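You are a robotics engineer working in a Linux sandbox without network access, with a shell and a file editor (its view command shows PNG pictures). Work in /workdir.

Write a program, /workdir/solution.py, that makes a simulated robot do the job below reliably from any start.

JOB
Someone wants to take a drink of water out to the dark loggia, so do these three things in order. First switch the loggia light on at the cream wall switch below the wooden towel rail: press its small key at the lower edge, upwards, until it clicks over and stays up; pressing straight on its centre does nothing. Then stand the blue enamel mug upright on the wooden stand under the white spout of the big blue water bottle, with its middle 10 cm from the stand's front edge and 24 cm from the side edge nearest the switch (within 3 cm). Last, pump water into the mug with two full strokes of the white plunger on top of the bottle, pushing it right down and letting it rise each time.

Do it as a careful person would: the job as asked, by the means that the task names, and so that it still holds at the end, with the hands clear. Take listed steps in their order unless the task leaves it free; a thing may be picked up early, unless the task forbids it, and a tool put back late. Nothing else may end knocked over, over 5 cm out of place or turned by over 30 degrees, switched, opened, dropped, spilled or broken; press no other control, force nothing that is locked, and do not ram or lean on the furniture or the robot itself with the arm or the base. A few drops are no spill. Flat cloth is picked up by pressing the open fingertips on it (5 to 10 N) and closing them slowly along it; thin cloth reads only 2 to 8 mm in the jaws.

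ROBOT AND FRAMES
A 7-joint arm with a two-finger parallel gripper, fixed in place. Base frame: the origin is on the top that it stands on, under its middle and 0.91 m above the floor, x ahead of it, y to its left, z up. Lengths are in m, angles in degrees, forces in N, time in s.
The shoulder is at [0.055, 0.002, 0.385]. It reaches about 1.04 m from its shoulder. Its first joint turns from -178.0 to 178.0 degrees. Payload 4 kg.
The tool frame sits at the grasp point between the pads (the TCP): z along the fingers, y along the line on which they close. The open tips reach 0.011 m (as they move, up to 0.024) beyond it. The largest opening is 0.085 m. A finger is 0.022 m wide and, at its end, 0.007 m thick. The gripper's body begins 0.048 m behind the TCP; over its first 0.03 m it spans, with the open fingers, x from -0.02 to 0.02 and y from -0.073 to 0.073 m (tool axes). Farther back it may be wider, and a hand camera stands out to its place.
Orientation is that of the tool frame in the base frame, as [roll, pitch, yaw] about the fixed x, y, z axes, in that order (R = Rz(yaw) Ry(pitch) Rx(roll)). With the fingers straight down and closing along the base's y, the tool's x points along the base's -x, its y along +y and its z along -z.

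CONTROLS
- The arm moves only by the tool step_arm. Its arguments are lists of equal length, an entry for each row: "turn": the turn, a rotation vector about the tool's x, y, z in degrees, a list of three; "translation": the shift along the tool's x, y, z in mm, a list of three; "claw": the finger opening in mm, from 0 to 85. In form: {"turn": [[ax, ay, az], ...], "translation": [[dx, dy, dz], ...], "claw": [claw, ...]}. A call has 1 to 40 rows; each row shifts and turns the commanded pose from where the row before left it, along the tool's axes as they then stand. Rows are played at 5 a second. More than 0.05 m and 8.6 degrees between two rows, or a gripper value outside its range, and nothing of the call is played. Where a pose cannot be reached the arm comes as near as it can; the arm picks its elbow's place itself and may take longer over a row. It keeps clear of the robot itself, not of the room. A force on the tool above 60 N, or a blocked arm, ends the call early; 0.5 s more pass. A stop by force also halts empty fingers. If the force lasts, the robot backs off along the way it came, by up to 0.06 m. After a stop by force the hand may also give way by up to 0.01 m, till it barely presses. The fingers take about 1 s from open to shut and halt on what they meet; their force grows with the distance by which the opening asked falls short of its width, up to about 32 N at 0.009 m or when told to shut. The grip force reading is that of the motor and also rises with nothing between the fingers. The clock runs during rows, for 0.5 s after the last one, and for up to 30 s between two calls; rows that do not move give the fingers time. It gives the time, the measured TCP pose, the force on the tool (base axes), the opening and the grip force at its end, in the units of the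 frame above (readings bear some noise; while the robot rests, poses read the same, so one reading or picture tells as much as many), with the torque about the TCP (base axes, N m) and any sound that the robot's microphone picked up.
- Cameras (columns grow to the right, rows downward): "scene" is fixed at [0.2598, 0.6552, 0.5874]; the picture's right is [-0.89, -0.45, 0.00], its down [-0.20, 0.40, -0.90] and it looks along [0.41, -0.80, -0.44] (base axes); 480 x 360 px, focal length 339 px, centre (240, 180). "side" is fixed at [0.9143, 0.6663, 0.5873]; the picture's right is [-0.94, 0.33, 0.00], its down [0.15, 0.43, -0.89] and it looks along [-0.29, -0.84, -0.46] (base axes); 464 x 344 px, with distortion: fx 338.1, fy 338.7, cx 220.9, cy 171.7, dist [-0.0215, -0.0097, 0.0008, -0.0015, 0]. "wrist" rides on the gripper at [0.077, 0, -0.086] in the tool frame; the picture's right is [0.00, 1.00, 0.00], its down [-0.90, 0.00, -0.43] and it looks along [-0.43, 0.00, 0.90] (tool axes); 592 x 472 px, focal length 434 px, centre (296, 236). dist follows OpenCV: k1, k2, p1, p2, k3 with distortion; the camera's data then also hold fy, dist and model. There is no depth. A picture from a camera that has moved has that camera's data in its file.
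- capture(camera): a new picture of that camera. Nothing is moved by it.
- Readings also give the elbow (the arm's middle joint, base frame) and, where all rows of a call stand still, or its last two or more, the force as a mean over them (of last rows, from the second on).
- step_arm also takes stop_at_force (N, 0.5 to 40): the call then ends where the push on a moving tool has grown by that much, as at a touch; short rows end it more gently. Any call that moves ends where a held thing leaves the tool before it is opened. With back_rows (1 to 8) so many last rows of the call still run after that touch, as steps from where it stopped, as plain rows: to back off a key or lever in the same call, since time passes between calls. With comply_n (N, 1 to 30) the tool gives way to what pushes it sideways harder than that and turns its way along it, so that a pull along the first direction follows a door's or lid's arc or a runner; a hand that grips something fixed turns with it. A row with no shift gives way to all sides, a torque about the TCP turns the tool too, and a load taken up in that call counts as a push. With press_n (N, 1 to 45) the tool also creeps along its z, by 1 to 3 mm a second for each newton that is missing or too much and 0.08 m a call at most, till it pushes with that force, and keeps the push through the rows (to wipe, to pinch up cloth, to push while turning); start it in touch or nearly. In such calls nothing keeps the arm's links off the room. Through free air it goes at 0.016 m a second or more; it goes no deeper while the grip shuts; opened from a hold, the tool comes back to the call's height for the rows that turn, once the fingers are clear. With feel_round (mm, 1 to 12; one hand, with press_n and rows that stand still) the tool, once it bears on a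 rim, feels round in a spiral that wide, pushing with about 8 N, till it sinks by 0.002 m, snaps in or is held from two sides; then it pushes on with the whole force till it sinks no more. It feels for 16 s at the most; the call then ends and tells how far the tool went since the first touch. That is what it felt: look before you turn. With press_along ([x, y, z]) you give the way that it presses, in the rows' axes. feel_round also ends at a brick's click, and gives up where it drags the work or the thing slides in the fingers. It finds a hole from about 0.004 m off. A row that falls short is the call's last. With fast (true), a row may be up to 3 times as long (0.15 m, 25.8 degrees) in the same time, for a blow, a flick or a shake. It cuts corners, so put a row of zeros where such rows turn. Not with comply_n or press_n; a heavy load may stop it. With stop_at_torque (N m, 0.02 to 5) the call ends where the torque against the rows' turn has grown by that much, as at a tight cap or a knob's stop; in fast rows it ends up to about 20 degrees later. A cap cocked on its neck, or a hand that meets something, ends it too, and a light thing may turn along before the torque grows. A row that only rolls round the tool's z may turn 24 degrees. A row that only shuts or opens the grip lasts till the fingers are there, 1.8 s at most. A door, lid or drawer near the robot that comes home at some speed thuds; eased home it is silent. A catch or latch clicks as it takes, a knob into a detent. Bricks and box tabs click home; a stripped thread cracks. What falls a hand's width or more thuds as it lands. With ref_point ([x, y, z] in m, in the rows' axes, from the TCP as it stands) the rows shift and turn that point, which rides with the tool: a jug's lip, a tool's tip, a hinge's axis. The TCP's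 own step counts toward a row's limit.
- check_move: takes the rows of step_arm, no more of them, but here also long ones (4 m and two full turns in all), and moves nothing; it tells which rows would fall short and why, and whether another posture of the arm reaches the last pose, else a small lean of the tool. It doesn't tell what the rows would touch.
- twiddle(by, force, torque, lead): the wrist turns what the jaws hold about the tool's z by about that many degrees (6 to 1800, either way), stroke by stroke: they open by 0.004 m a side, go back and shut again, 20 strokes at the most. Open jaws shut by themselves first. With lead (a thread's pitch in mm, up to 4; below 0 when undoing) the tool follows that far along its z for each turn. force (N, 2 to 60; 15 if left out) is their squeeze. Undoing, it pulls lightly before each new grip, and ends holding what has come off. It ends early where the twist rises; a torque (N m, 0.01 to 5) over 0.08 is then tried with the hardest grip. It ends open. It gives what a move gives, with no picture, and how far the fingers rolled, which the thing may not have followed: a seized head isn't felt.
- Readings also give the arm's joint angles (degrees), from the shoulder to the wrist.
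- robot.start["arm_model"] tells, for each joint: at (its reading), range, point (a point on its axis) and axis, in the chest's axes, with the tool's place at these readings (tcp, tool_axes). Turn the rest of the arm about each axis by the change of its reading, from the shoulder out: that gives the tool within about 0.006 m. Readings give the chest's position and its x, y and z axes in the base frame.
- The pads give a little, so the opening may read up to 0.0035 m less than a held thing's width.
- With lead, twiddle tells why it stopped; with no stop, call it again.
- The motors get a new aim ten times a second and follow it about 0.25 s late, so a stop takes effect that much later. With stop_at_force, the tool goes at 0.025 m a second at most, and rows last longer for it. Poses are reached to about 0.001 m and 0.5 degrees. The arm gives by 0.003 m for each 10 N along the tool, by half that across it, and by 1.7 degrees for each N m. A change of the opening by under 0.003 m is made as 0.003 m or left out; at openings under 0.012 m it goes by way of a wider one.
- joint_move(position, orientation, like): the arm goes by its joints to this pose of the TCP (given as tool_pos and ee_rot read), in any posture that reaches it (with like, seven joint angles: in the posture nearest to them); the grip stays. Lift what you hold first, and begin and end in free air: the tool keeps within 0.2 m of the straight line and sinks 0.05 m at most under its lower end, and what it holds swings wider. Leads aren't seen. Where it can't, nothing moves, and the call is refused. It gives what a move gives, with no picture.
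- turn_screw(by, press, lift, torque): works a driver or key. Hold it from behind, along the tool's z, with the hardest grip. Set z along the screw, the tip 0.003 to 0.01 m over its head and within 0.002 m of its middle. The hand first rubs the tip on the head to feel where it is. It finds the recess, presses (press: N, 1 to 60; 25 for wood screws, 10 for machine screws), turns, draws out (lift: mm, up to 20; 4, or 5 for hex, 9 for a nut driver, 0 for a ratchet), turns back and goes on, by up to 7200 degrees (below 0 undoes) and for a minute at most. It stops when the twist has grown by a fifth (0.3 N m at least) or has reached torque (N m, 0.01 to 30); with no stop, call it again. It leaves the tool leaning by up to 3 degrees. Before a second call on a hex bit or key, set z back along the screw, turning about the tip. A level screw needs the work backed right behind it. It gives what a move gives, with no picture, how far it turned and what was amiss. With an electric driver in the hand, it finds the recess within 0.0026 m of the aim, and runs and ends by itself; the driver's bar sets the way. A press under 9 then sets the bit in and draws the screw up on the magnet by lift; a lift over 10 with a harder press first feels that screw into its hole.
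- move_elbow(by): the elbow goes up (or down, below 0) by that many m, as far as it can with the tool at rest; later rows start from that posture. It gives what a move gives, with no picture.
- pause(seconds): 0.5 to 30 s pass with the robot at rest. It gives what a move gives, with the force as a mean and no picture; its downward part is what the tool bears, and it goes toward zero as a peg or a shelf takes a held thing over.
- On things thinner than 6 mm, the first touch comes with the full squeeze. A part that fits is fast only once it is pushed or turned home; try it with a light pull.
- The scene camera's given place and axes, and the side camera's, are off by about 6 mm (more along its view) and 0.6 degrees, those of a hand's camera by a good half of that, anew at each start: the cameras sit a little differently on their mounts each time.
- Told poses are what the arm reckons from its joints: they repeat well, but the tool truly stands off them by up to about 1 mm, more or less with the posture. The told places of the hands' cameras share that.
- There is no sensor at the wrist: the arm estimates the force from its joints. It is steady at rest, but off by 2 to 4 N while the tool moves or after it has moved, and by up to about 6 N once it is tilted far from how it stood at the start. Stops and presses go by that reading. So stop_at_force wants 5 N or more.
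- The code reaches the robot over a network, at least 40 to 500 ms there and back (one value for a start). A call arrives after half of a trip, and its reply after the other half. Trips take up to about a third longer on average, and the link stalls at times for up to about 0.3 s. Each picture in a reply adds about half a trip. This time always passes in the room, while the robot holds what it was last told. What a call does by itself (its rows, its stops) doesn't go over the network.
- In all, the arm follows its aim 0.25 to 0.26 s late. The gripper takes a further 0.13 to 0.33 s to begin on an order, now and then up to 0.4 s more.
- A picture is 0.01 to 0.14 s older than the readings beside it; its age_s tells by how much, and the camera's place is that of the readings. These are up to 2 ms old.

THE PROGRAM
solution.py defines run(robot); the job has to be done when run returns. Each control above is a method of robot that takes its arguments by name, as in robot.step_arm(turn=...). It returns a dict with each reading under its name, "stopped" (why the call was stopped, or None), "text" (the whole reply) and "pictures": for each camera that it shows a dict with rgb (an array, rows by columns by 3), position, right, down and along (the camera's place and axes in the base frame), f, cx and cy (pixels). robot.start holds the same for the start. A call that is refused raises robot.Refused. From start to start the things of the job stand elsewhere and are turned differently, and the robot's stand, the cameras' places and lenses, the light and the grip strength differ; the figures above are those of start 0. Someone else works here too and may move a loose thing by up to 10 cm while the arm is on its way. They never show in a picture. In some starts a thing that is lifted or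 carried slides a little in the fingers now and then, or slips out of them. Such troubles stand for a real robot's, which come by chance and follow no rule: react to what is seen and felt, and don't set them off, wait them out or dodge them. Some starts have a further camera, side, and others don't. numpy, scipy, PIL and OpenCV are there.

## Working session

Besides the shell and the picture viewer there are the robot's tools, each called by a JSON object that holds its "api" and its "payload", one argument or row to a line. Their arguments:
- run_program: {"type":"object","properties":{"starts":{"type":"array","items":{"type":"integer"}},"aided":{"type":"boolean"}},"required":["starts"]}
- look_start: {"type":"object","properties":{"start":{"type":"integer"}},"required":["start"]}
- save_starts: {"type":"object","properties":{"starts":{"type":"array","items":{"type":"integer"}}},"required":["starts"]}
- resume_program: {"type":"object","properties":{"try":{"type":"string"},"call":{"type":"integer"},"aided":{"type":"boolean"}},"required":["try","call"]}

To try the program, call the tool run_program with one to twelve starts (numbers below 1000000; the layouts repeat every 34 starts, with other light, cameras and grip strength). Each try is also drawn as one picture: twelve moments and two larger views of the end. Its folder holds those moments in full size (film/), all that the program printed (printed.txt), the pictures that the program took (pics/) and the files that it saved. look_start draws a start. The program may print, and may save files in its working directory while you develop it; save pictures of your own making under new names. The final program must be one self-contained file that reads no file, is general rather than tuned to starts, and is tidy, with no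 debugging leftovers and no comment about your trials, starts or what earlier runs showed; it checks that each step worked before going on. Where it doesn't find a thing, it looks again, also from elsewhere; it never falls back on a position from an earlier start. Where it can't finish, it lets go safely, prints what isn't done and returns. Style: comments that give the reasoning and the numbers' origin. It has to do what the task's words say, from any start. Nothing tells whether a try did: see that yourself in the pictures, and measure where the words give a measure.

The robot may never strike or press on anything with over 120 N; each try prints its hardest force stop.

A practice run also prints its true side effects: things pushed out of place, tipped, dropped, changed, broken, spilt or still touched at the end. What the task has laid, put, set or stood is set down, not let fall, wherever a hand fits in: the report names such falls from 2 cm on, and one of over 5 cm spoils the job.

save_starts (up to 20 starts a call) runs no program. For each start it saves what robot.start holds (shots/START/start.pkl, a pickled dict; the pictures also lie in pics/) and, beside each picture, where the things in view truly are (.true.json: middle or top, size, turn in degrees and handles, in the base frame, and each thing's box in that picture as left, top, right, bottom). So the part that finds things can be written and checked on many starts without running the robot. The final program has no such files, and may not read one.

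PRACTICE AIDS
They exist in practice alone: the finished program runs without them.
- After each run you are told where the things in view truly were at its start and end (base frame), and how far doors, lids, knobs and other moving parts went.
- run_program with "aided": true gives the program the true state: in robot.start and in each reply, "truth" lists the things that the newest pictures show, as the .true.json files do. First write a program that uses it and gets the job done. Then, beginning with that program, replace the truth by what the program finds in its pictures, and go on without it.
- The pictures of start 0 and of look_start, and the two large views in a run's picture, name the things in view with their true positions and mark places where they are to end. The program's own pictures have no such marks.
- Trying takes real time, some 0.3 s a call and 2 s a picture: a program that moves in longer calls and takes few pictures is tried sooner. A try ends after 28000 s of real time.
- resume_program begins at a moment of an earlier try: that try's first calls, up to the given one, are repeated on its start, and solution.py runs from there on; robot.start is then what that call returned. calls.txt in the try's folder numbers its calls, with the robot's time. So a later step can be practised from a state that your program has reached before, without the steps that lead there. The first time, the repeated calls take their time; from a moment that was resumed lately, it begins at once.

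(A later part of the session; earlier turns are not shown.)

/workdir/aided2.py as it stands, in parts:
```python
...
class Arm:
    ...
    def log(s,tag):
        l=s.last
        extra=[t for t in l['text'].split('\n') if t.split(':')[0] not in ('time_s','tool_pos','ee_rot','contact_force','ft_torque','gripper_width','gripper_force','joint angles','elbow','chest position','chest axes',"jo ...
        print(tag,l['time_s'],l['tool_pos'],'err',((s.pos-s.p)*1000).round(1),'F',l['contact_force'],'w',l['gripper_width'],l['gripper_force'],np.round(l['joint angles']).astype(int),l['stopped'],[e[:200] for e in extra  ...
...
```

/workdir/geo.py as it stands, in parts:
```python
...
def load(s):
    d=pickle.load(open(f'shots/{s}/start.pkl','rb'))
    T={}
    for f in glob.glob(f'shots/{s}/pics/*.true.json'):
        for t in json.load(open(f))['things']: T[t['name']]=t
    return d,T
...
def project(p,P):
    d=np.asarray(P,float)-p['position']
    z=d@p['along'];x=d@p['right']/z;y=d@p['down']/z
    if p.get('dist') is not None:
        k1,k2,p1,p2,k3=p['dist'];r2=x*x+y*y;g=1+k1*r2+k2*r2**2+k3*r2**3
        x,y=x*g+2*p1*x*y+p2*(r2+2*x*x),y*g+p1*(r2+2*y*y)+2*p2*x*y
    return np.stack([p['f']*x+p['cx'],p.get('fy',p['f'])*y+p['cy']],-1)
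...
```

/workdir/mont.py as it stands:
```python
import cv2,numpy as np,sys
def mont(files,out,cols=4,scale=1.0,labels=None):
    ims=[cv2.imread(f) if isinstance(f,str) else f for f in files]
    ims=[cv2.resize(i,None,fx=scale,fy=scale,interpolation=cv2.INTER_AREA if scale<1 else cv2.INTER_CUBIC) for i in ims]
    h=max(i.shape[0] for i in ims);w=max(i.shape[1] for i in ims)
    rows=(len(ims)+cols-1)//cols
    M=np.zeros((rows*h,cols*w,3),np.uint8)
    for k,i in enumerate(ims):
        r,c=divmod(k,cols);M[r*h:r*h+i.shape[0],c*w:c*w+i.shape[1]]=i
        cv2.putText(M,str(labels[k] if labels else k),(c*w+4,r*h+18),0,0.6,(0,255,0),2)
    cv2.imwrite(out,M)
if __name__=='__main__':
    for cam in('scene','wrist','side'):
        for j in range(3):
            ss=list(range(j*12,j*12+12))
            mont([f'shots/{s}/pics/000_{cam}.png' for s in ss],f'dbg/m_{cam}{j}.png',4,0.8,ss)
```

{"api": "run_program", "payload": {
  "starts": [0,2,5,8,10,13,16,21,25,27,30,33],
  "aided": true
}}

```text
start 0: the program ran to its end; ended at 62 s after 40 calls; force stops 0; side effects: none; picture: runs/008_start0/film.png
truly, at the start (base frame, m): loggia light switch middle [0.946, 0.0, 0.288], slid to -0.0 (shut 0.0, open 0.014); blue enamel mug middle [0.513, -0.1, -0.285], turned 0.0 degrees; water pump cup spot top [0.65, -0.123, -0.325], turned 0.0 degrees; water pump plunger middle [0.636, -0.3, 0.073], slid to -0.0 (shut 0.0, open 0.03); used filter cartridge middle [0.18, -0.3, 0.237], turned -180.0 degrees
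truly, at the end (base frame, m): loggia light switch middle [0.946, 0.0, 0.302], slid to 0.014 (shut 0.0, open 0.014); blue enamel mug middle [0.655, -0.117, -0.285], turned 51.0 degrees; water pump cup spot top [0.65, -0.123, -0.325], turned 0.0 degrees; water pump plunger middle [0.636, -0.3, 0.073], slid to -0.0 (shut 0.0, open 0.03); pump water bottle middle [0.636, -0.258, -0.13], turned -180.0 degrees
truly, parts that move: loggia light switch slides from 0 (shut) to 14 (open) mm: -0 at the start, -0 to 14 on the way, 14 at the end; water pump plunger slides from 0 (shut) to 30 (open) mm: -0 at the start, -0 to -0 on the way, -0 at the end
lift 0.0073 None
carry 0.0068 None 4
placed err [ 0.0013 -0.0072  0.08  ]

start 2: the program ran to its end; ended at 62 s after 40 calls; force stops 0; side effects: none; picture: runs/008_start2/film.png
truly, at the start (base frame, m): loggia light switch middle [0.896, 0.05, 0.288], slid to -0.0 (shut 0.0, open 0.014); blue enamel mug middle [0.51, -0.05, -0.285], turned 0.0 degrees; water pump cup spot top [0.6, -0.073, -0.325], turned 0.0 degrees; water pump plunger middle [0.633, -0.25, 0.073], slid to -0.0 (shut 0.0, open 0.03); painted bread board middle [0.085, -0.406, 0.554], turned 141.0 degrees; used filter cartridge middle [0.13, -0.25, 0.237], turned -180.0 degrees; drip water filter middle [0.13, -0.266, 0.15], turned -180.0 degrees; green jug middle [0.111, -0.239, 0.075], turned 150.0 degrees
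truly, at the end (base frame, m): loggia light switch middle [0.896, 0.05, 0.302], slid to 0.014 (shut 0.0, open 0.014); blue enamel mug middle [0.626, -0.062, -0.285], turned 57.0 degrees; water pump cup spot top [0.6, -0.073, -0.325], turned 0.0 degrees; water pump plunger middle [0.633, -0.25, 0.073], slid to -0.0 (shut 0.0, open 0.03); pump water bottle middle [0.633, -0.208, -0.13], turned -180.0 degrees
truly, parts that move: loggia light switch slides from 0 (shut) to 14 (open) mm: -0 at the start, -0 to 14 on the way, 14 at the end; water pump plunger slides from 0 (shut) to 30 (open) mm: -0 at the start, -0 to -0 on the way, -0 at the end
lift 0.0072 None
carry 0.0072 None 0
placed err [ 0.0002 -0.0033  0.08  ]

start 5: the program ran to its end; ended at 66 s after 40 calls; force stops 0; side effects: none; picture: runs/008_start5/film.png
truly, at the start (base frame, m): loggia light switch middle [0.946, 0.05, 0.288], slid to -0.0 (shut 0.0, open 0.014); blue enamel mug middle [0.557, -0.05, -0.285], turned 0.0 degrees; water pump cup spot top [0.65, -0.073, -0.325], turned 0.0 degrees; water pump plunger middle [0.68, -0.25, 0.073], slid to -0.0 (shut 0.0, open 0.03)
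truly, at the end (base frame, m): loggia light switch middle [0.946, 0.05, 0.302], slid to 0.014 (shut 0.0, open 0.014); blue enamel mug middle [0.674, -0.061, -0.285], turned 57.0 degrees; water pump cup spot top [0.65, -0.073, -0.325], turned 0.0 degrees; water pump plunger middle [0.68, -0.25, 0.073], slid to -0.0 (shut 0.0, open 0.03); pump water bottle middle [0.68, -0.208, -0.13], turned -180.0 degrees
truly, parts that move: loggia light switch slides from 0 (shut) to 14 (open) mm: -0 at the start, -0 to 14 on the way, 14 at the end; water pump plunger slides from 0 (shut) to 30 (open) mm: -0 at the start, -0 to -0 on the way, -0 at the end
lift 0.0072 None
carry 0.0072 None 0
placed err [-0.0003 -0.0023  0.08  ]

start 8: the program ran to its end; ended at 70 s after 40 calls; force stops 0; side effects: none; picture: runs/008_start8/film.png
truly, at the start (base frame, m): loggia light switch middle [0.897, 0.0, 0.288], slid to -0.0 (shut 0.0, open 0.014); blue enamel mug middle [0.494, -0.1, -0.285], turned 0.0 degrees; water pump cup spot top [0.6, -0.123, -0.325], turned 0.0 degrees; water pump plunger middle [0.617, -0.3, 0.073], slid to -0.0 (shut 0.0, open 0.03); used filter cartridge middle [0.13, -0.3, 0.237], turned -180.0 degrees
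truly, at the end (base frame, m): loggia light switch middle [0.897, 0.0, 0.302], slid to 0.014 (shut 0.0, open 0.014); blue enamel mug middle [0.618, -0.113, -0.285], turned 56.0 degrees; water pump cup spot top [0.6, -0.123, -0.325], turned 0.0 degrees; water pump plunger middle [0.617, -0.3, 0.073], slid to -0.0 (shut 0.0, open 0.03); pump water bottle middle [0.617, -0.258, -0.13], turned -180.0 degrees
truly, parts that move: loggia light switch slides from 0 (shut) to 14 (open) mm: -0 at the start, -0 to 14 on the way, 14 at the end; water pump plunger slides from 0 (shut) to 30 (open) mm: -0 at the start, -0 to -0 on the way, -0 at the end
lift 0.0072 None
carry 0.0072 None 0
placed err [-0.     -0.0041  0.08  ]

start 10: the program ran to its end; ended at 72 s after 40 calls; force stops 0; side effects: none; picture: runs/008_start10/film.png
truly, at the start (base frame, m): loggia light switch middle [0.896, 0.0, 0.288], slid to -0.0 (shut 0.0, open 0.014); blue enamel mug middle [0.477, -0.112, -0.285], turned 0.0 degrees; water pump cup spot top [0.6, -0.123, -0.325], turned 0.0 degrees; water pump plunger middle [0.6, -0.312, 0.073], slid to -0.0 (shut 0.0, open 0.03)
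truly, at the end (base frame, m): loggia light switch middle [0.896, 0.0, 0.302], slid to 0.014 (shut 0.0, open 0.014); blue enamel mug middle [0.609, -0.119, -0.285], turned 57.0 degrees; water pump cup spot top [0.6, -0.123, -0.325], turned 0.0 degrees; water pump plunger middle [0.6, -0.312, 0.073], slid to -0.0 (shut 0.0, open 0.03); pump water bottle middle [0.6, -0.27, -0.13], turned -180.0 degrees
truly, parts that move: loggia light switch slides from 0 (shut) to 14 (open) mm: -0 at the start, -0 to 14 on the way, 14 at the end; water pump plunger slides from 0 (shut) to 30 (open) mm: -0 at the start, -0 to -0 on the way, -0 at the end
lift 0.0073 None
carry 0.0073 None 0
placed err [-0.0003 -0.0043  0.08  ]

start 13: the program ran to its end; ended at 71 s after 40 calls; force stops 0; side effects: none; picture: runs/008_start13/film.png
truly, at the start (base frame, m): loggia light switch middle [0.897, 0.0, 0.288], slid to -0.0 (shut 0.0, open 0.014); blue enamel mug middle [0.477, -0.12, -0.285], turned 0.0 degrees; water pump cup spot top [0.6, -0.123, -0.325], turned 0.0 degrees; water pump plunger middle [0.6, -0.32, 0.073], slid to -0.0 (shut 0.0, open 0.03)
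truly, at the end (base frame, m): loggia light switch middle [0.897, 0.0, 0.302], slid to 0.014 (shut 0.0, open 0.014); blue enamel mug middle [0.61, -0.123, -0.285], turned 56.0 degrees; water pump cup spot top [0.6, -0.123, -0.325], turned 0.0 degrees; water pump plunger middle [0.6, -0.32, 0.073], slid to -0.0 (shut 0.0, open 0.03); pump water bottle middle [0.6, -0.278, -0.13], turned -180.0 degrees
truly, parts that move: loggia light switch slides from 0 (shut) to 14 (open) mm: -0 at the start, -0 to 14 on the way, 14 at the end; water pump plunger slides from 0 (shut) to 30 (open) mm: -0 at the start, -0 to -0 on the way, -0 at the end
lift 0.0072 None
carry 0.0072 None 0
placed err [ 0.0005 -0.0041  0.08  ]

start 16: the program ran to its end; ended at 63 s after 40 calls; force stops 0; side effects: none; picture: runs/008_start16/film.png
truly, at the start (base frame, m): loggia light switch middle [0.846, 0.0, 0.288], slid to -0.0 (shut 0.0, open 0.014); blue enamel mug middle [0.457, -0.1, -0.285], turned 0.0 degrees; water pump cup spot top [0.55, -0.123, -0.325], turned 0.0 degrees; water pump plunger middle [0.58, -0.3, 0.073], slid to -0.0 (shut 0.0, open 0.03)
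truly, at the end (base frame, m): loggia light switch middle [0.846, 0.0, 0.302], slid to 0.014 (shut 0.0, open 0.014); blue enamel mug middle [0.574, -0.113, -0.285], turned 57.0 degrees; water pump cup spot top [0.55, -0.123, -0.325], turned 0.0 degrees; water pump plunger middle [0.58, -0.3, 0.073], slid to -0.0 (shut 0.0, open 0.03); pump water bottle middle [0.58, -0.258, -0.13], turned -180.0 degrees
truly, parts that move: loggia light switch slides from 0 (shut) to 14 (open) mm: -0 at the start, -0 to 14 on the way, 14 at the end; water pump plunger slides from 0 (shut) to 30 (open) mm: -0 at the start, -0 to -0 on the way, -0 at the end
lift 0.0072 None
carry 0.0072 None 0
placed err [-0.0003 -0.0043  0.08  ]

start 21: the program ran to its end; ended at 66 s after 43 calls; force stops 0; side effects: none; picture: runs/008_start21/film.png
truly, at the start (base frame, m): loggia light switch middle [0.946, 0.0, 0.288], slid to -0.0 (shut 0.0, open 0.014); blue enamel mug middle [0.554, -0.1, -0.285], turned 0.0 degrees; water pump cup spot top [0.65, -0.123, -0.325], turned 0.0 degrees; water pump plunger middle [0.677, -0.3, 0.073], slid to -0.0 (shut 0.0, open 0.03)
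truly, at the end (base frame, m): loggia light switch middle [0.946, 0.0, 0.302], slid to 0.014 (shut 0.0, open 0.014); blue enamel mug middle [0.673, -0.113, -0.285], turned 55.0 degrees; water pump cup spot top [0.65, -0.123, -0.325], turned 0.0 degrees; water pump plunger middle [0.677, -0.3, 0.073], slid to -0.0 (shut 0.0, open 0.03); pump water bottle middle [0.677, -0.258, -0.13], turned -180.0 degrees
truly, parts that move: loggia light switch slides from 0 (shut) to 14 (open) mm: -0 at the start, -0 to 14 on the way, 14 at the end; water pump plunger slides from 0 (shut) to 30 (open) mm: -0 at the start, -0 to -0 on the way, -0 at the end
moved at 0.055 time 35.7
lift 0.0073 None
carry 0.0073 None 0
placed err [-0.0003 -0.0039  0.08  ]

start 25: the program ran to its end; ended at 75 s after 40 calls; force stops 0; side effects: none; picture: runs/008_start25/film.png
truly, at the start (base frame, m): loggia light switch middle [0.896, 0.05, 0.288], slid to -0.0 (shut 0.0, open 0.014); blue enamel mug middle [0.477, -0.035, -0.285], turned 0.0 degrees; water pump cup spot top [0.6, -0.073, -0.325], turned 0.0 degrees; water pump plunger middle [0.6, -0.235, 0.073], slid to -0.0 (shut 0.0, open 0.03); painted bread board middle [0.085, -0.406, 0.554], turned 141.0 degrees; used filter cartridge middle [0.13, -0.25, 0.237], turned -180.0 degrees; drip water filter middle [0.13, -0.266, 0.15], turned -180.0 degrees
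truly, at the end (base frame, m): loggia light switch middle [0.896, 0.05, 0.302], slid to 0.014 (shut 0.0, open 0.014); blue enamel mug middle [0.611, -0.055, -0.285], turned 54.0 degrees; water pump cup spot top [0.6, -0.073, -0.325], turned 0.0 degrees; water pump plunger middle [0.6, -0.235, 0.073], slid to -0.0 (shut 0.0, open 0.03); pump water bottle middle [0.6, -0.193, -0.13], turned -180.0 degrees
truly, parts that move: loggia light switch slides from 0 (shut) to 14 (open) mm: -0 at the start, -0 to 14 on the way, 14 at the end; water pump plunger slides from 0 (shut) to 30 (open) mm: -0 at the start, -0 to -0 on the way, -0 at the end
lift 0.0068 None
carry 0.0068 None 2
placed err [ 0.001  -0.0033  0.08  ]

start 27: the program ran to its end; ended at 60 s after 40 calls; force stops 0; side effects: none; picture: runs/008_start27/film.png
truly, at the start (base frame, m): loggia light switch middle [0.846, 0.0, 0.288], slid to -0.0 (shut 0.0, open 0.014); blue enamel mug middle [0.459, -0.1, -0.285], turned 0.0 degrees; water pump cup spot top [0.55, -0.123, -0.325], turned 0.0 degrees; water pump plunger middle [0.582, -0.3, 0.073], slid to -0.0 (shut 0.0, open 0.03)
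truly, at the end (base frame, m): loggia light switch middle [0.846, 0.0, 0.302], slid to 0.014 (shut 0.0, open 0.014); blue enamel mug middle [0.575, -0.113, -0.285], turned 57.0 degrees; water pump cup spot top [0.55, -0.123, -0.325], turned 0.0 degrees; water pump plunger middle [0.582, -0.3, 0.073], slid to -0.0 (shut 0.0, open 0.03); pump water bottle middle [0.582, -0.258, -0.13], turned -180.0 degrees
truly, parts that move: loggia light switch slides from 0 (shut) to 14 (open) mm: -0 at the start, -0 to 14 on the way, 14 at the end; water pump plunger slides from 0 (shut) to 30 (open) mm: -0 at the start, -0 to -0 on the way, -0 at the end
lift 0.0073 None
carry 0.0073 None 0
placed err [-0.0003 -0.0043  0.08  ]

start 30: the program ran to its end; ended at 68 s after 43 calls; force stops 0; side effects: none; picture: runs/008_start30/film.png
truly, at the start (base frame, m): loggia light switch middle [0.896, 0.0, 0.288], slid to -0.0 (shut 0.0, open 0.014); blue enamel mug middle [0.499, -0.1, -0.285], turned 0.0 degrees; water pump cup spot top [0.6, -0.123, -0.325], turned 0.0 degrees; water pump plunger middle [0.622, -0.3, 0.073], slid to -0.0 (shut 0.0, open 0.03); painted bread board middle [0.085, -0.456, 0.554], turned 141.0 degrees; used filter cartridge middle [0.13, -0.3, 0.237], turned -180.0 degrees; drip water filter middle [0.13, -0.316, 0.15], turned -180.0 degrees; green jug middle [0.111, -0.289, 0.075], turned 150.0 degrees
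truly, at the end (base frame, m): loggia light switch middle [0.896, 0.0, 0.302], slid to 0.014 (shut 0.0, open 0.014); blue enamel mug middle [0.62, -0.113, -0.285], turned 56.0 degrees; water pump cup spot top [0.6, -0.123, -0.325], turned 0.0 degrees; water pump plunger middle [0.622, -0.3, 0.073], slid to -0.0 (shut 0.0, open 0.03); pump water bottle middle [0.622, -0.258, -0.13], turned -180.0 degrees
truly, parts that move: loggia light switch slides from 0 (shut) to 14 (open) mm: -0 at the start, -0 to 14 on the way, 14 at the end; water pump plunger slides from 0 (shut) to 30 (open) mm: -0 at the start, -0 to -0 on the way, -0 at the end
moved at 0.055 time 37.8
lift 0.0072 None
carry 0.0072 None 0
placed err [-0.0005 -0.0041  0.08  ]

start 33: the program ran to its end; ended at 74 s after 43 calls; force stops 0; side effects: none; picture: runs/008_start33/film.png
truly, at the start (base frame, m): loggia light switch middle [0.846, 0.0, 0.288], slid to -0.0 (shut 0.0, open 0.014); blue enamel mug middle [0.459, -0.1, -0.285], turned 0.0 degrees; water pump cup spot top [0.55, -0.123, -0.325], turned 0.0 degrees; water pump plunger middle [0.582, -0.3, 0.073], slid to -0.0 (shut 0.0, open 0.03)
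truly, at the end (base frame, m): loggia light switch middle [0.846, 0.0, 0.302], slid to 0.014 (shut 0.0, open 0.014); blue enamel mug middle [0.575, -0.113, -0.285], turned 57.0 degrees; water pump cup spot top [0.55, -0.123, -0.325], turned 0.0 degrees; water pump plunger middle [0.582, -0.3, 0.073], slid to -0.0 (shut 0.0, open 0.03); pump water bottle middle [0.582, -0.258, -0.13], turned -180.0 degrees
truly, parts that move: loggia light switch slides from 0 (shut) to 14 (open) mm: -0 at the start, -0 to 14 on the way, 14 at the end; water pump plunger slides from 0 (shut) to 30 (open) mm: -0 at the start, -0 to -0 on the way, -0 at the end
moved at 0.055 time 39.6
lift 0.007 None
carry 0.007 None 0
placed err [-0.0003 -0.0043  0.08  ]
```

View /workdir/dbg/a.png

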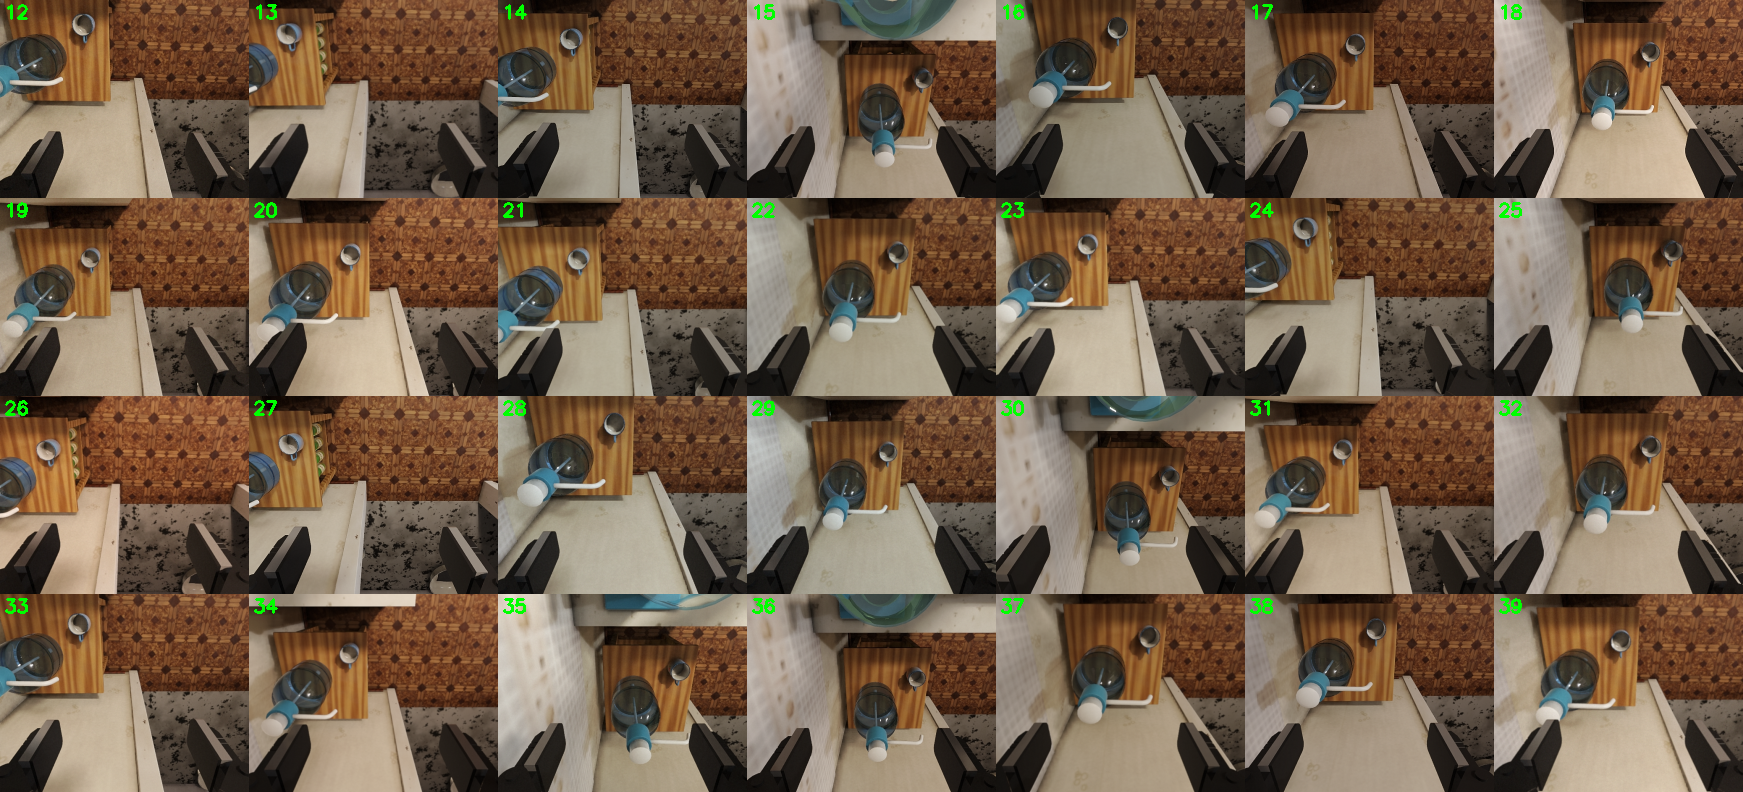

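```bash
cd /workdir; mkdir -p data; for f in runs/*/data.pkl; do s=$(basename $(dirname $f)); cp $f data/${s#*start}.pkl; done; ls -la data
```

```text
total 150116
drwxr-xr-x 2 agent agent     4096 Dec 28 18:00 .
drwxr-xr-x 8 agent agent     4096 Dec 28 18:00 ..
-rw-r--r-- 1 agent agent 12596600 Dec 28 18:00 0.pkl
-rw-r--r-- 1 agent agent 12596396 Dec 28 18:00 10.pkl
-rw-r--r-- 1 agent agent 12596098 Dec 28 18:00 13.pkl
-rw-r--r-- 1 agent agent 12596252 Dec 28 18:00 16.pkl
-rw-r--r-- 1 agent agent 12596899 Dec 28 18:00 2.pkl
-rw-r--r-- 1 agent agent 13436275 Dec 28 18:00 21.pkl
-rw-r--r-- 1 agent agent 12596980 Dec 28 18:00 25.pkl
-rw-r--r-- 1 agent agent 12596098 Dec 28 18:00 27.pkl
-rw-r--r-- 1 agent agent 13437809 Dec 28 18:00 30.pkl
-rw-r--r-- 1 agent agent 13436131 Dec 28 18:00 33.pkl
-rw-r--r-- 1 agent agent 12596555 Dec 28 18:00 5.pkl
-rw-r--r-- 1 agent agent 12596600 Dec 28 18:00 8.pkl
```

```bash
cd /workdir; cat > ds.py <<'E'
import pickle,glob,numpy as np
def starts(): return sorted(int(f[5:-4]) for f in glob.glob('data/*.pkl'))
def data(s): return pickle.load(open(f'data/{s}.pkl','rb'))
def get(D,tag): return [d for d in D if d['tag']==tag][-1]
def mug_true(d):
    m=d['truth']['blue enamel mug'];y=np.radians(m['yaw'])
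    return np.array(m['centre'])+[-.017*np.cos(y),-.017*np.sin(y),.04],y
E
python3 - <<'E'
from geo import *
from ds import *
from mont import mont
ims=[]
for s in (0,16,21,30):
    D=data(s)
    for tag in('survey','check'):
        d=get(D,tag);u,v=project(d['pic'],mug_true(d)[0]).astype(int)
        ims.append(cv2.resize(d['pic']['rgb'][v-50:v+50,u-50:u+50,::-1],(300,300),interpolation=cv2.INTER_CUBIC))
    d=get(D,'survey');ims.append(cv2.resize(d['pic']['rgb'][20:220,380:580,::-1],(300,300),interpolation=cv2.INTER_CUBIC))
    d=get(D,'nearopen');ims.append(cv2.resize(d['pic']['rgb'][280:430,410:560,::-1],(300,300),interpolation=cv2.INTER_CUBIC))
    d=get(D,'near');ims.append(cv2.resize(d['pic']['rgb'][260:410,220:370,::-1],(300,300),interpolation=cv2.INTER_CUBIC))
mont(ims,'dbg/a.png',5,1)
D=data(21);mont([d['pic']['rgb'][...,::-1].copy() for d in D[6:]],'dbg/b.png',5,.55,[d['tag'] for d in D[6:]])
E
```

```text
(no output)
```

View /workdir/dbg/a.png

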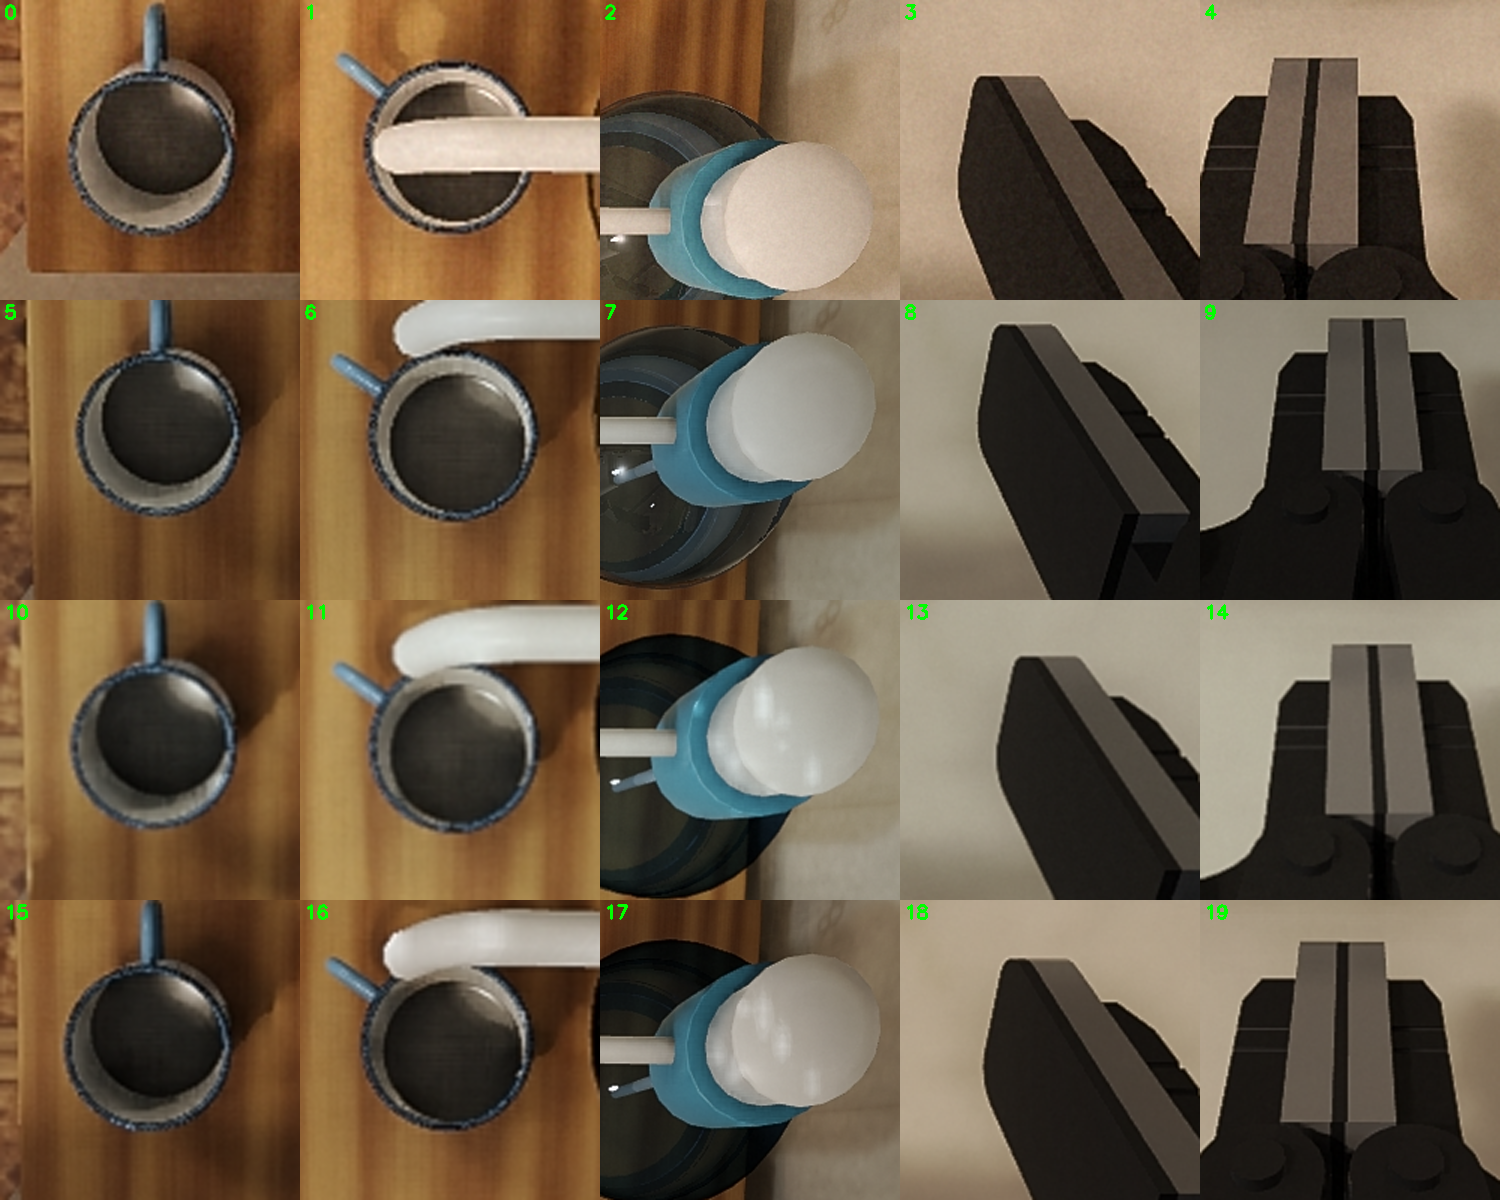

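View /workdir/dbg/b.png

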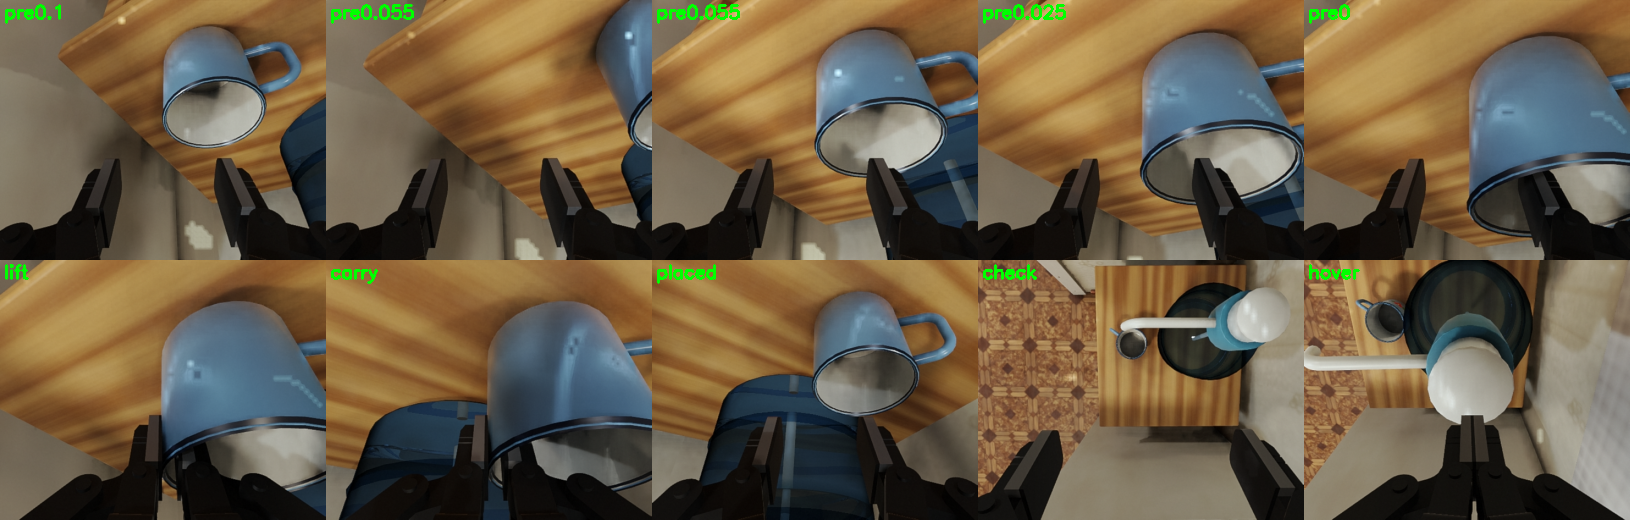

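```bash
cd /workdir; cat > v2.py <<'E'
import cv2, numpy as np
from scipy import ndimage
from scipy.optimize import least_squares
from scipy.spatial.transform import Rotation
UP=np.array([0,0,1.])
def heading(a): 
    return np.stack([np.cos(a), np.sin(a), np.zeros_like(a)], -1)
class View:
    def __init__(self, picture, mount_error=np.zeros(3)):
        self.axes = np.array([picture["right"], picture["down"], picture["along"]], float)
        self.position = np.array(picture["position"], float) + mount_error @ self.axes
        self.focal = picture["f"]
        self.centre = np.array([picture["cx"], picture["cy"]]) - 0.5
        self.rgb=picture['rgb']
        r,g,b=np.moveaxis(cv2.GaussianBlur(np.asarray(picture["rgb"],np.float32),(0,0),0.7),-1,0)
        t=r+g+b+30
        self.grey=(r+g+b)/3;self.light=np.log(self.grey+20);self.wood=(g-b)/t;self.teal=(g-r)/t;self.blue=(b-r)/t;self.red=np.log(r+20);self.white=np.log(np.minimum(r,b)+20)
    def depth(self,P): return (np.asarray(P)-self.position)@self.axes[2]
    def project(self,P):
        c=(np.asarray(P)-self.position)@self.axes.T
        return c[...,:2]/c[...,2:]*self.focal+self.centre
    def ray(self,uv):
        return np.r_[(np.array(uv)-self.centre)/self.focal,1]@self.axes
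    def hit(self,uv,ax,val):
        r=self.ray(uv);return self.position+r*(val-self.position[ax])/r[ax]
def sample(image,uv):
    return ndimage.map_coordinates(image,[uv[...,1],uv[...,0]],order=1,cval=np.nan)
def pieces(corners,n):
    c=np.asarray(corners,float);t=np.linspace(0,1,n+1)[:,None,None]
    p=c[:-1]+t*(c[1:]-c[:-1])
    return np.stack([p[:-1],p[1:]],-2).reshape(-1,2,3)
def circle(c,r,n=48):
    return pieces(c+r*heading(np.linspace(0,2*np.pi,n+1)),1)
def response(view,image,segs,offsets,tube=0):
    ends=view.project(segs);mid=ends.mean(-2);t=ends[...,1,:]-ends[...,0,:]
    n=np.stack([t[...,1],-t[...,0]],-1);n/=np.linalg.norm(n,axis=-1,keepdims=True)+1e-9   # left of travel as seen
    def at(s): return sample(image,mid[...,None,:]+n[...,None,:]*s[...,None])
    def step(s): return at(s+1)-at(s-1)
    s=np.zeros(mid.shape[:-1]+(1,))+offsets
    if tube:
        w=(tube*view.focal/view.depth(segs.mean(-2)))[...,None]
        r=(step(s-w)-step(s+w))/2
    else: r=step(s)
    return np.nan_to_num(r),mid,n
def fit(parts,guess,reaches):
    """parts: (view,image,outline,contrast,tube)"""
    x=np.array(guess,float)
    for reach in reaches:
        off=np.arange(-reach,reach+.01,.25);T=[]
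        for view,image,outline,contrast,tube in parts:
            r,mid,n=response(view,image,outline(x),off,tube)
            k=r.argmax(1);ok=(r.max(1)>contrast)&(k>0)&(k<len(off)-1)
            T.append((mid+n*off[k][:,None],n,ok))
        def miss(y): return [((p[0].project(p[2](y)).mean(1)-t)*n).sum(1)*ok for p,(t,n,ok) in zip(parts,T)]
        x0=x
        x=least_squares(lambda y:np.concatenate(miss(y)+[(y-x0)*20]),x0,loss='cauchy',f_scale=max(.5,reach/4),x_scale=1e-3).x
    return x,[float(np.mean((abs(m)<1.2)&t[2])) for m,t in zip(miss(x),T)]
def draw(view,segs,out=None,k=1,col=(0,255,0)):
    o=cv2.resize(view.rgb[...,::-1],None,fx=k,fy=k,interpolation=cv2.INTER_CUBIC) if out is None else out
    for p in (view.project(segs.mean(1))+.5)*k: cv2.circle(o,(int(p[0]),int(p[1])),1,col,-1)
    return o
E
cat > t1.py <<'E'
from v2 import *
from ds import *
from mont import mont
np.set_printoptions(precision=1,suppress=True,linewidth=200)
def fingers(width,zt=.010,th=.0075):
    y=width/2
    right=np.concatenate([pieces([(.011,y+th,zt-.007),(.011,y+th,zt-.001)],4),pieces([(.011,y+th-.001,zt),(.011,y+.001,zt)],8),
        pieces([(.007,y,zt),(-.007,y,zt)],8),pieces([(-.011,y,zt-.006),(-.011,y,zt-.025)],8)])
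    left=(right*[1,-1,1])[:,::-1]
    return np.concatenate([right,left])[:,::-1]
ims=[]
for s in starts():
    D=data(s);row=[]
    for tag in ('far','nearopen'):
        d=get(D,tag);v=View(d['pic'])
        F=fingers(d['width'])@d['rot'].T+d['pos']
        g=np.arange(-.012,.0121,.002);E=np.stack(np.meshgrid(g,g,g),-1).reshape(-1,3)
        r,_,_=response(v,cv2.GaussianBlur(v.light,(0,0),3),F-(E@v.axes)[:,None,None],np.zeros(1))
        e0=E[r.mean((1,2)).argmax()]
        e,q=fit([(v,v.light,lambda e:F-e@v.axes,.1,0)],e0,(8,4,2,2))
        row+=[e*1000,np.array(q)*100]
    if len(ims)<4: ims.append(draw(v,F-e@v.axes,k=3)[840:1300,1200:1700])
    print(s,*row)
mont(ims,'dbg/a.png',4)
E
python3 t1.py
```

```text
0 [ 4.1 -1.9  8. ] [46.4] [ 3.9 -1.6  7.4] [50.]
2 [2.6 1.5 3.3] [57.1] [2.7 1.7 3.7] [57.1]
5 [-1.  -2.5 -1.9] [55.4] [-0.8 -2.8 -1.6] [57.1]
8 [ 0.1 -1.7  1.9] [42.9] [-0.  -1.1  2.3] [48.2]
10 [ 3.7  1.6 -3.3] [64.3] [ 3.   2.3 -5.8] [55.4]
13 [0.1 3.3 2.3] [46.4] [-0.4  4.   2.6] [50.]
16 [-1.7  2.4 -5.5] [48.2] [-1.7  2.8 -5.9] [48.2]
21 [-2.9 -0.9  0.4] [55.4] [-3.   0.1  0.8] [53.6]
25 [0.4 0.8 3.1] [51.8] [0.8 0.9 2.7] [55.4]
27 [-1.8 -1.1  1.3] [46.4] [-1.4 -1.3  0.4] [53.6]
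30 [0.8 0.4 7.7] [57.1] [1.6 0.9 8.6] [46.4]
33 [-0.5  0.9 -1.7] [60.7] [-0.7  1.2 -1.5] [60.7]
```

View /workdir/dbg/a.png

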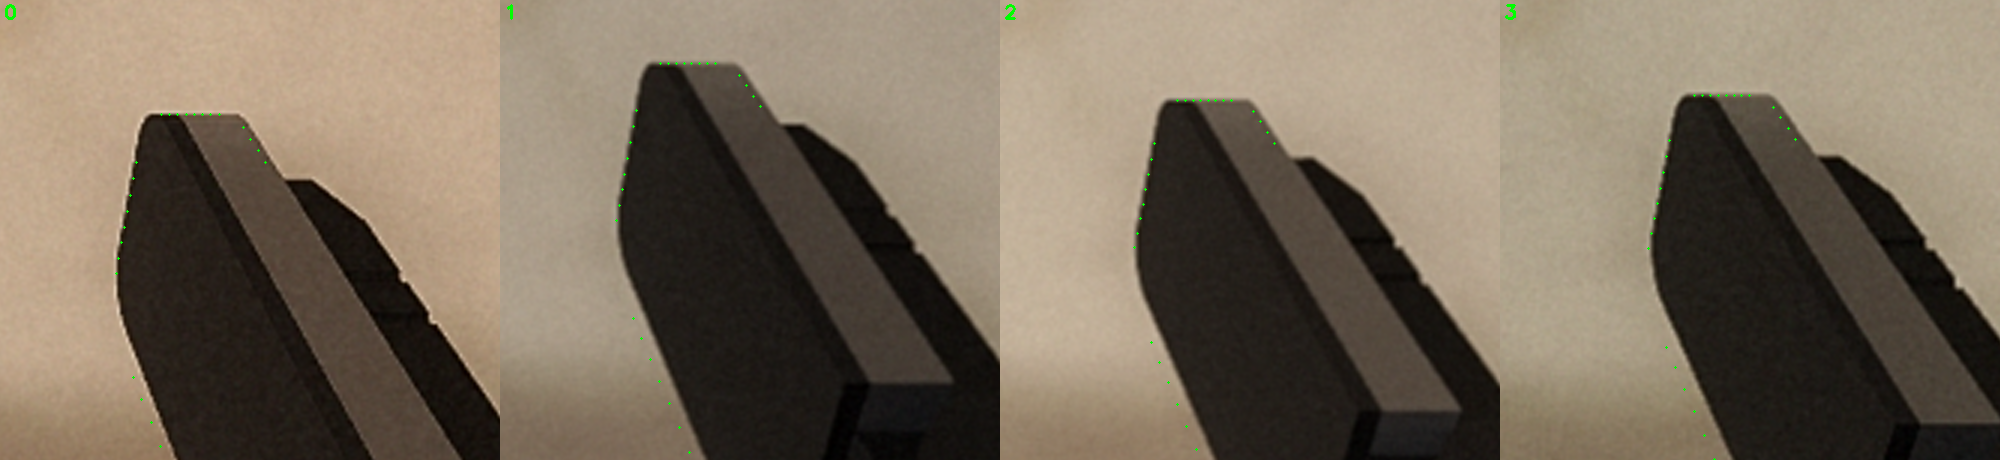

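```bash
cd /workdir; cat > t2.py <<'E'
from v2 import *
from ds import *
import copy
np.set_printoptions(precision=2,suppress=True,linewidth=200)
def fingers(width,g):
    y=width/2;zt,th,xs,zs,dy,xl=g
    right=np.concatenate([pieces([(.011,y+th,zt-.008),(.011,y+th,zt-.003)],4),pieces([(.009,y+.006,zs),(.009,y+.001,zs)],8),
        pieces([(.006,y+dy,zt),(-.006,y+dy,zt)],8),pieces([(-xl,y+dy,zt-.008),(-xl,y+dy,zt-.025)],8)])
    left=(right*[1,-1,1])[:,::-1]
    return np.concatenate([right,left])[:,::-1]
def slot(c,w,top): 
    c=np.array(c)+[.008,0,top]
    return pieces(c+np.array([(0,w,-.012),(0,w,-.002)]),8),pieces(c+np.array([(0,w-.002,0),(0,-w+.002,0)]),10),pieces(c+np.array([(0,-w,-.002),(0,-w,-.012)]),8)
G0=np.array([.011,.008,0,.0100,0.0,.010, .011,.025, .039,-.0015])
S=starts();DD={s:data(s) for s in S}
V={(s,t):View(get(DD[s],t)['pic']) for s in S for t in('far','nearopen','over','survey','pre0.1','pre0.055','pre0.025')}
def moved(v,e):
    w=copy.copy(v);w.position=v.position+e[:3]@v.axes;w.axes=Rotation.from_rotvec(e[3:]).as_matrix()@v.axes;return w
def parts(s,G):
    out=[]
    for t in('far','nearopen'):
        d=get(DD[s],t);v=V[s,t]
        out.append((v,v.light,np.concatenate(slot(d['truth']['loggia light switch']['centre'],G[6],G[7])),0,.2))
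        out.append((v,v.light,fingers(d['width'],G[:6])@d['rot'].T+d['pos'],0,.1))
    for t in('over','survey','pre0.1','pre0.055','pre0.025'):
        d=get(DD[s],t);v=V[s,t]
        out.append((v,-v.red,circle(mug_true(d)[0]+[0,0,G[9]],G[8]),.0025,.1))
    return out
E0={0:(4,-1.7,7.7),2:(2.6,1.6,3.5),5:(-1,-2.6,-1.8),8:(0,-1.4,2),10:(3.5,2,-4),13:(0,3.6,2.4),16:(-1.7,2.6,-5.7),21:(-3,-.5,.6),25:(.6,.8,3),27:(-1.6,-1.2,1),30:(1.2,.6,8),33:(-.6,1,-1.6)}
X=np.r_[G0,np.concatenate([np.r_[np.array(E0[s])/1000,0,0,0] for s in S])]
for reach in(9,6,4,3,2,2):
    off=np.arange(-reach,reach+.01,.25);T={}
    for i,s in enumerate(S):
        T[s]=[]
        for v,im,segs,tube,c in parts(s,X[:10]):
            r,mid,n=response(moved(v,X[10+6*i:16+6*i]),im,segs,off,tube);k=r.argmax(1)
            T[s].append((mid+n*off[k][:,None],n,(r.max(1)>c)&(k>0)&(k<len(off)-1)))
    def segs_only(s,G):
        o=[]
        for t in('far','nearopen'):
            d=get(DD[s],t);o+=[(V[s,t],np.concatenate(slot(d['truth']['loggia light switch']['centre'],G[6],G[7]))),(V[s,t],fingers(d['width'],G[:6])@d['rot'].T+d['pos'])]
        for t in('over','survey','pre0.1','pre0.055','pre0.025'):
            o.append((V[s,t],circle(mug_true(get(DD[s],t))[0]+[0,0,G[9]],G[8])))
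        return o
    def f(X):
        return np.concatenate([((moved(v,X[10+6*i:16+6*i]).project(sg).mean(1)-t)*n).sum(1)*ok for i,s in enumerate(S) for (v,sg),(t,n,ok) in zip(segs_only(s,X[:10]),T[s])]+[X[10:]*100,X[2:3]*1000])
    X=least_squares(f,X,loss='soft_l1',f_scale=1,x_scale=1e-3,max_nfev=8).x
    print(reach,X[:10]*1000,np.median(abs(f(X))))
E=X[10:].reshape(-1,6)*np.r_[[1000]*3,[57.3]*3]
for s,e in zip(S,E):print(s,e)
print(E.mean(0),E.std(0));np.save('dbg/E.npy',X[10:].reshape(-1,6))
E
time python3 t2.py
```

```text
9 [10.95  7.75  0.   11.29  0.39  9.91 10.76 26.17 39.5  -0.78] 1.5216543112865086
6 [15.54  7.78 -0.   11.76  2.45 13.95 10.76 26.19 40.17 -0.59] 0.69543818180574
4 [16.57  7.57  0.   12.29  2.77 14.48 10.73 26.29 40.44 -0.78] 0.5455156524488521
3 [19.4   7.69  0.   13.39  3.75 16.17 10.69 26.5  40.51 -1.37] 0.47569510302129814
2 [20.96  7.57 -0.   13.47  4.44 17.46 10.7  26.46 40.52 -1.37] 0.3693491692210702
2 [22.19  7.45 -0.   13.24  5.07 18.76 10.7  26.32 40.53 -1.2 ] 0.33023980514488477
0 [ 6.22 -1.68  9.56  0.03  0.61 -0.07]
2 [ 3.6   1.44  4.51 -0.02  0.24  0.04]
5 [-0.98 -2.73 -1.67 -0.18 -0.06  0.05]
8 [ 0.26 -1.89  3.45  0.11  0.09 -0.54]
10 [ 4.14  2.27 -5.29 -0.07  0.44  0.56]
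13 [ 0.38  2.67  3.8   0.23  0.16 -0.48]
16 [-1.45  0.75 -5.38  0.62  0.23 -0.26]
21 [-3.36 -1.45  2.46  0.34 -0.07 -0.39]
25 [ 1.04  0.48  2.86  0.12  0.03 -0.05]
27 [-1.35 -1.54  1.4   0.02  0.1   0.15]
30 [1.33 0.03 8.85 0.11 0.07 0.18]
33 [-0.89  1.36 -0.99 -0.25 -0.33 -0.56]
[ 0.74 -0.02  1.96  0.09  0.12 -0.11] [2.62 1.72 4.54 0.22 0.23 0.33]
real	0m23.763s
user	0m26.548s
sys	0m0.796s
```

```bash
cd /workdir; cat > t3.py <<'E'
from v2 import *
from ds import *
import copy
np.set_printoptions(precision=2,suppress=True,linewidth=200)
E=np.load('dbg/E.npy')
def moved(v,e):
    w=copy.copy(v);w.position=v.position+e[:3]@v.axes;w.axes=Rotation.from_rotvec(e[3:]).as_matrix()@v.axes;return w
acc=[];acc2=[]
for s,e in zip(starts(),E):
    d=get(data(s),'nearopen');v=moved(View(d['pic']),e)
    X,Z=np.meshgrid(np.arange(.02,-.02,-.0001),np.arange(-.03,.02,.0001),indexing='ij')
    for sg in(1,-1):
        P=np.stack([X,np.full_like(X,sg*d['width']/2),Z],-1)@d['rot'].T+d['pos']
        acc.append(np.nan_to_num(sample(v.grey,v.project(P))))
    Y,Z=np.meshgrid(np.arange(.03,.07,.0001),np.arange(-.03,.02,.0001),indexing='ij')
    for sg in(1,-1):
        P=np.stack([np.full_like(Y,.011),sg*Y,Z],-1)@d['rot'].T+d['pos']
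        acc2.append(np.nan_to_num(sample(v.grey,v.project(P))))
a=np.mean(acc,0);b=np.mean(acc2,0)
for x in(.008,.006,.003,0,-.003,-.006,-.008):
    r=a[int((.02-x)/.0001)];print('x',x,'tip z',(-.03+.0001*(300+np.argmax(r[300:]>(r[-1]+r[300])/2)))*1000)
for z in(.004,0,-.005,-.01,-.015):
    r=a[:,int((z+.03)/.0001)];print('z',z,'low x',(.02-.0001*(200+np.argmax(r[200:]>(r[-1]+r[200])/2)))*1000)
for y in(.044,.046,.048,.05):
    r=b[int((y-.03)/.0001)];print('y',y,'top z at x=11',(-.03+.0001*(330+np.argmax(r[330:]>(r[-1]+r[330])/2)))*1000)
cv2.imwrite('dbg/a.png',np.uint8(np.hstack([a,b])*1.3))
E
python3 t3.py
```

```text
x 0.008 tip z 11.200000000000001
x 0.006 tip z 11.200000000000001
x 0.003 tip z 11.200000000000001
x 0 tip z 11.200000000000001
x -0.003 tip z 11.200000000000001
x -0.006 tip z 10.600000000000005
x -0.008 tip z 9.300000000000002
z 0.004 low x -8.6
z 0 low x -8.6
z -0.005 low x -8.6
z -0.01 low x -8.6
z -0.015 low x -7.800000000000002
y 0.044 top z at x=11 10.9
y 0.046 top z at x=11 10.9
y 0.048 top z at x=11 10.9
y 0.05 top z at x=11 10.800000000000004Traceback (most recent call last):
  File "/workdir/t3.py", line 26, in <module>
    cv2.imwrite('dbg/a.png',np.uint8(np.hstack([a,b])*1.3))
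                                     ~~~~~~~~~^^^^^^^
    return _nx.concatenate(arrs, 1, dtype=dtype, casting=casting)
           ~~~~~~~~~~~~~~~^^^^^^^^^^^^^^^^^^^^^^^^^^^^^^^^^^^^^^^
ValueError: all the input array dimensions except for the concatenation axis must match exactly, but along dimension 0, the array at index 0 has size 400 and the array at index 1 has size 401
```

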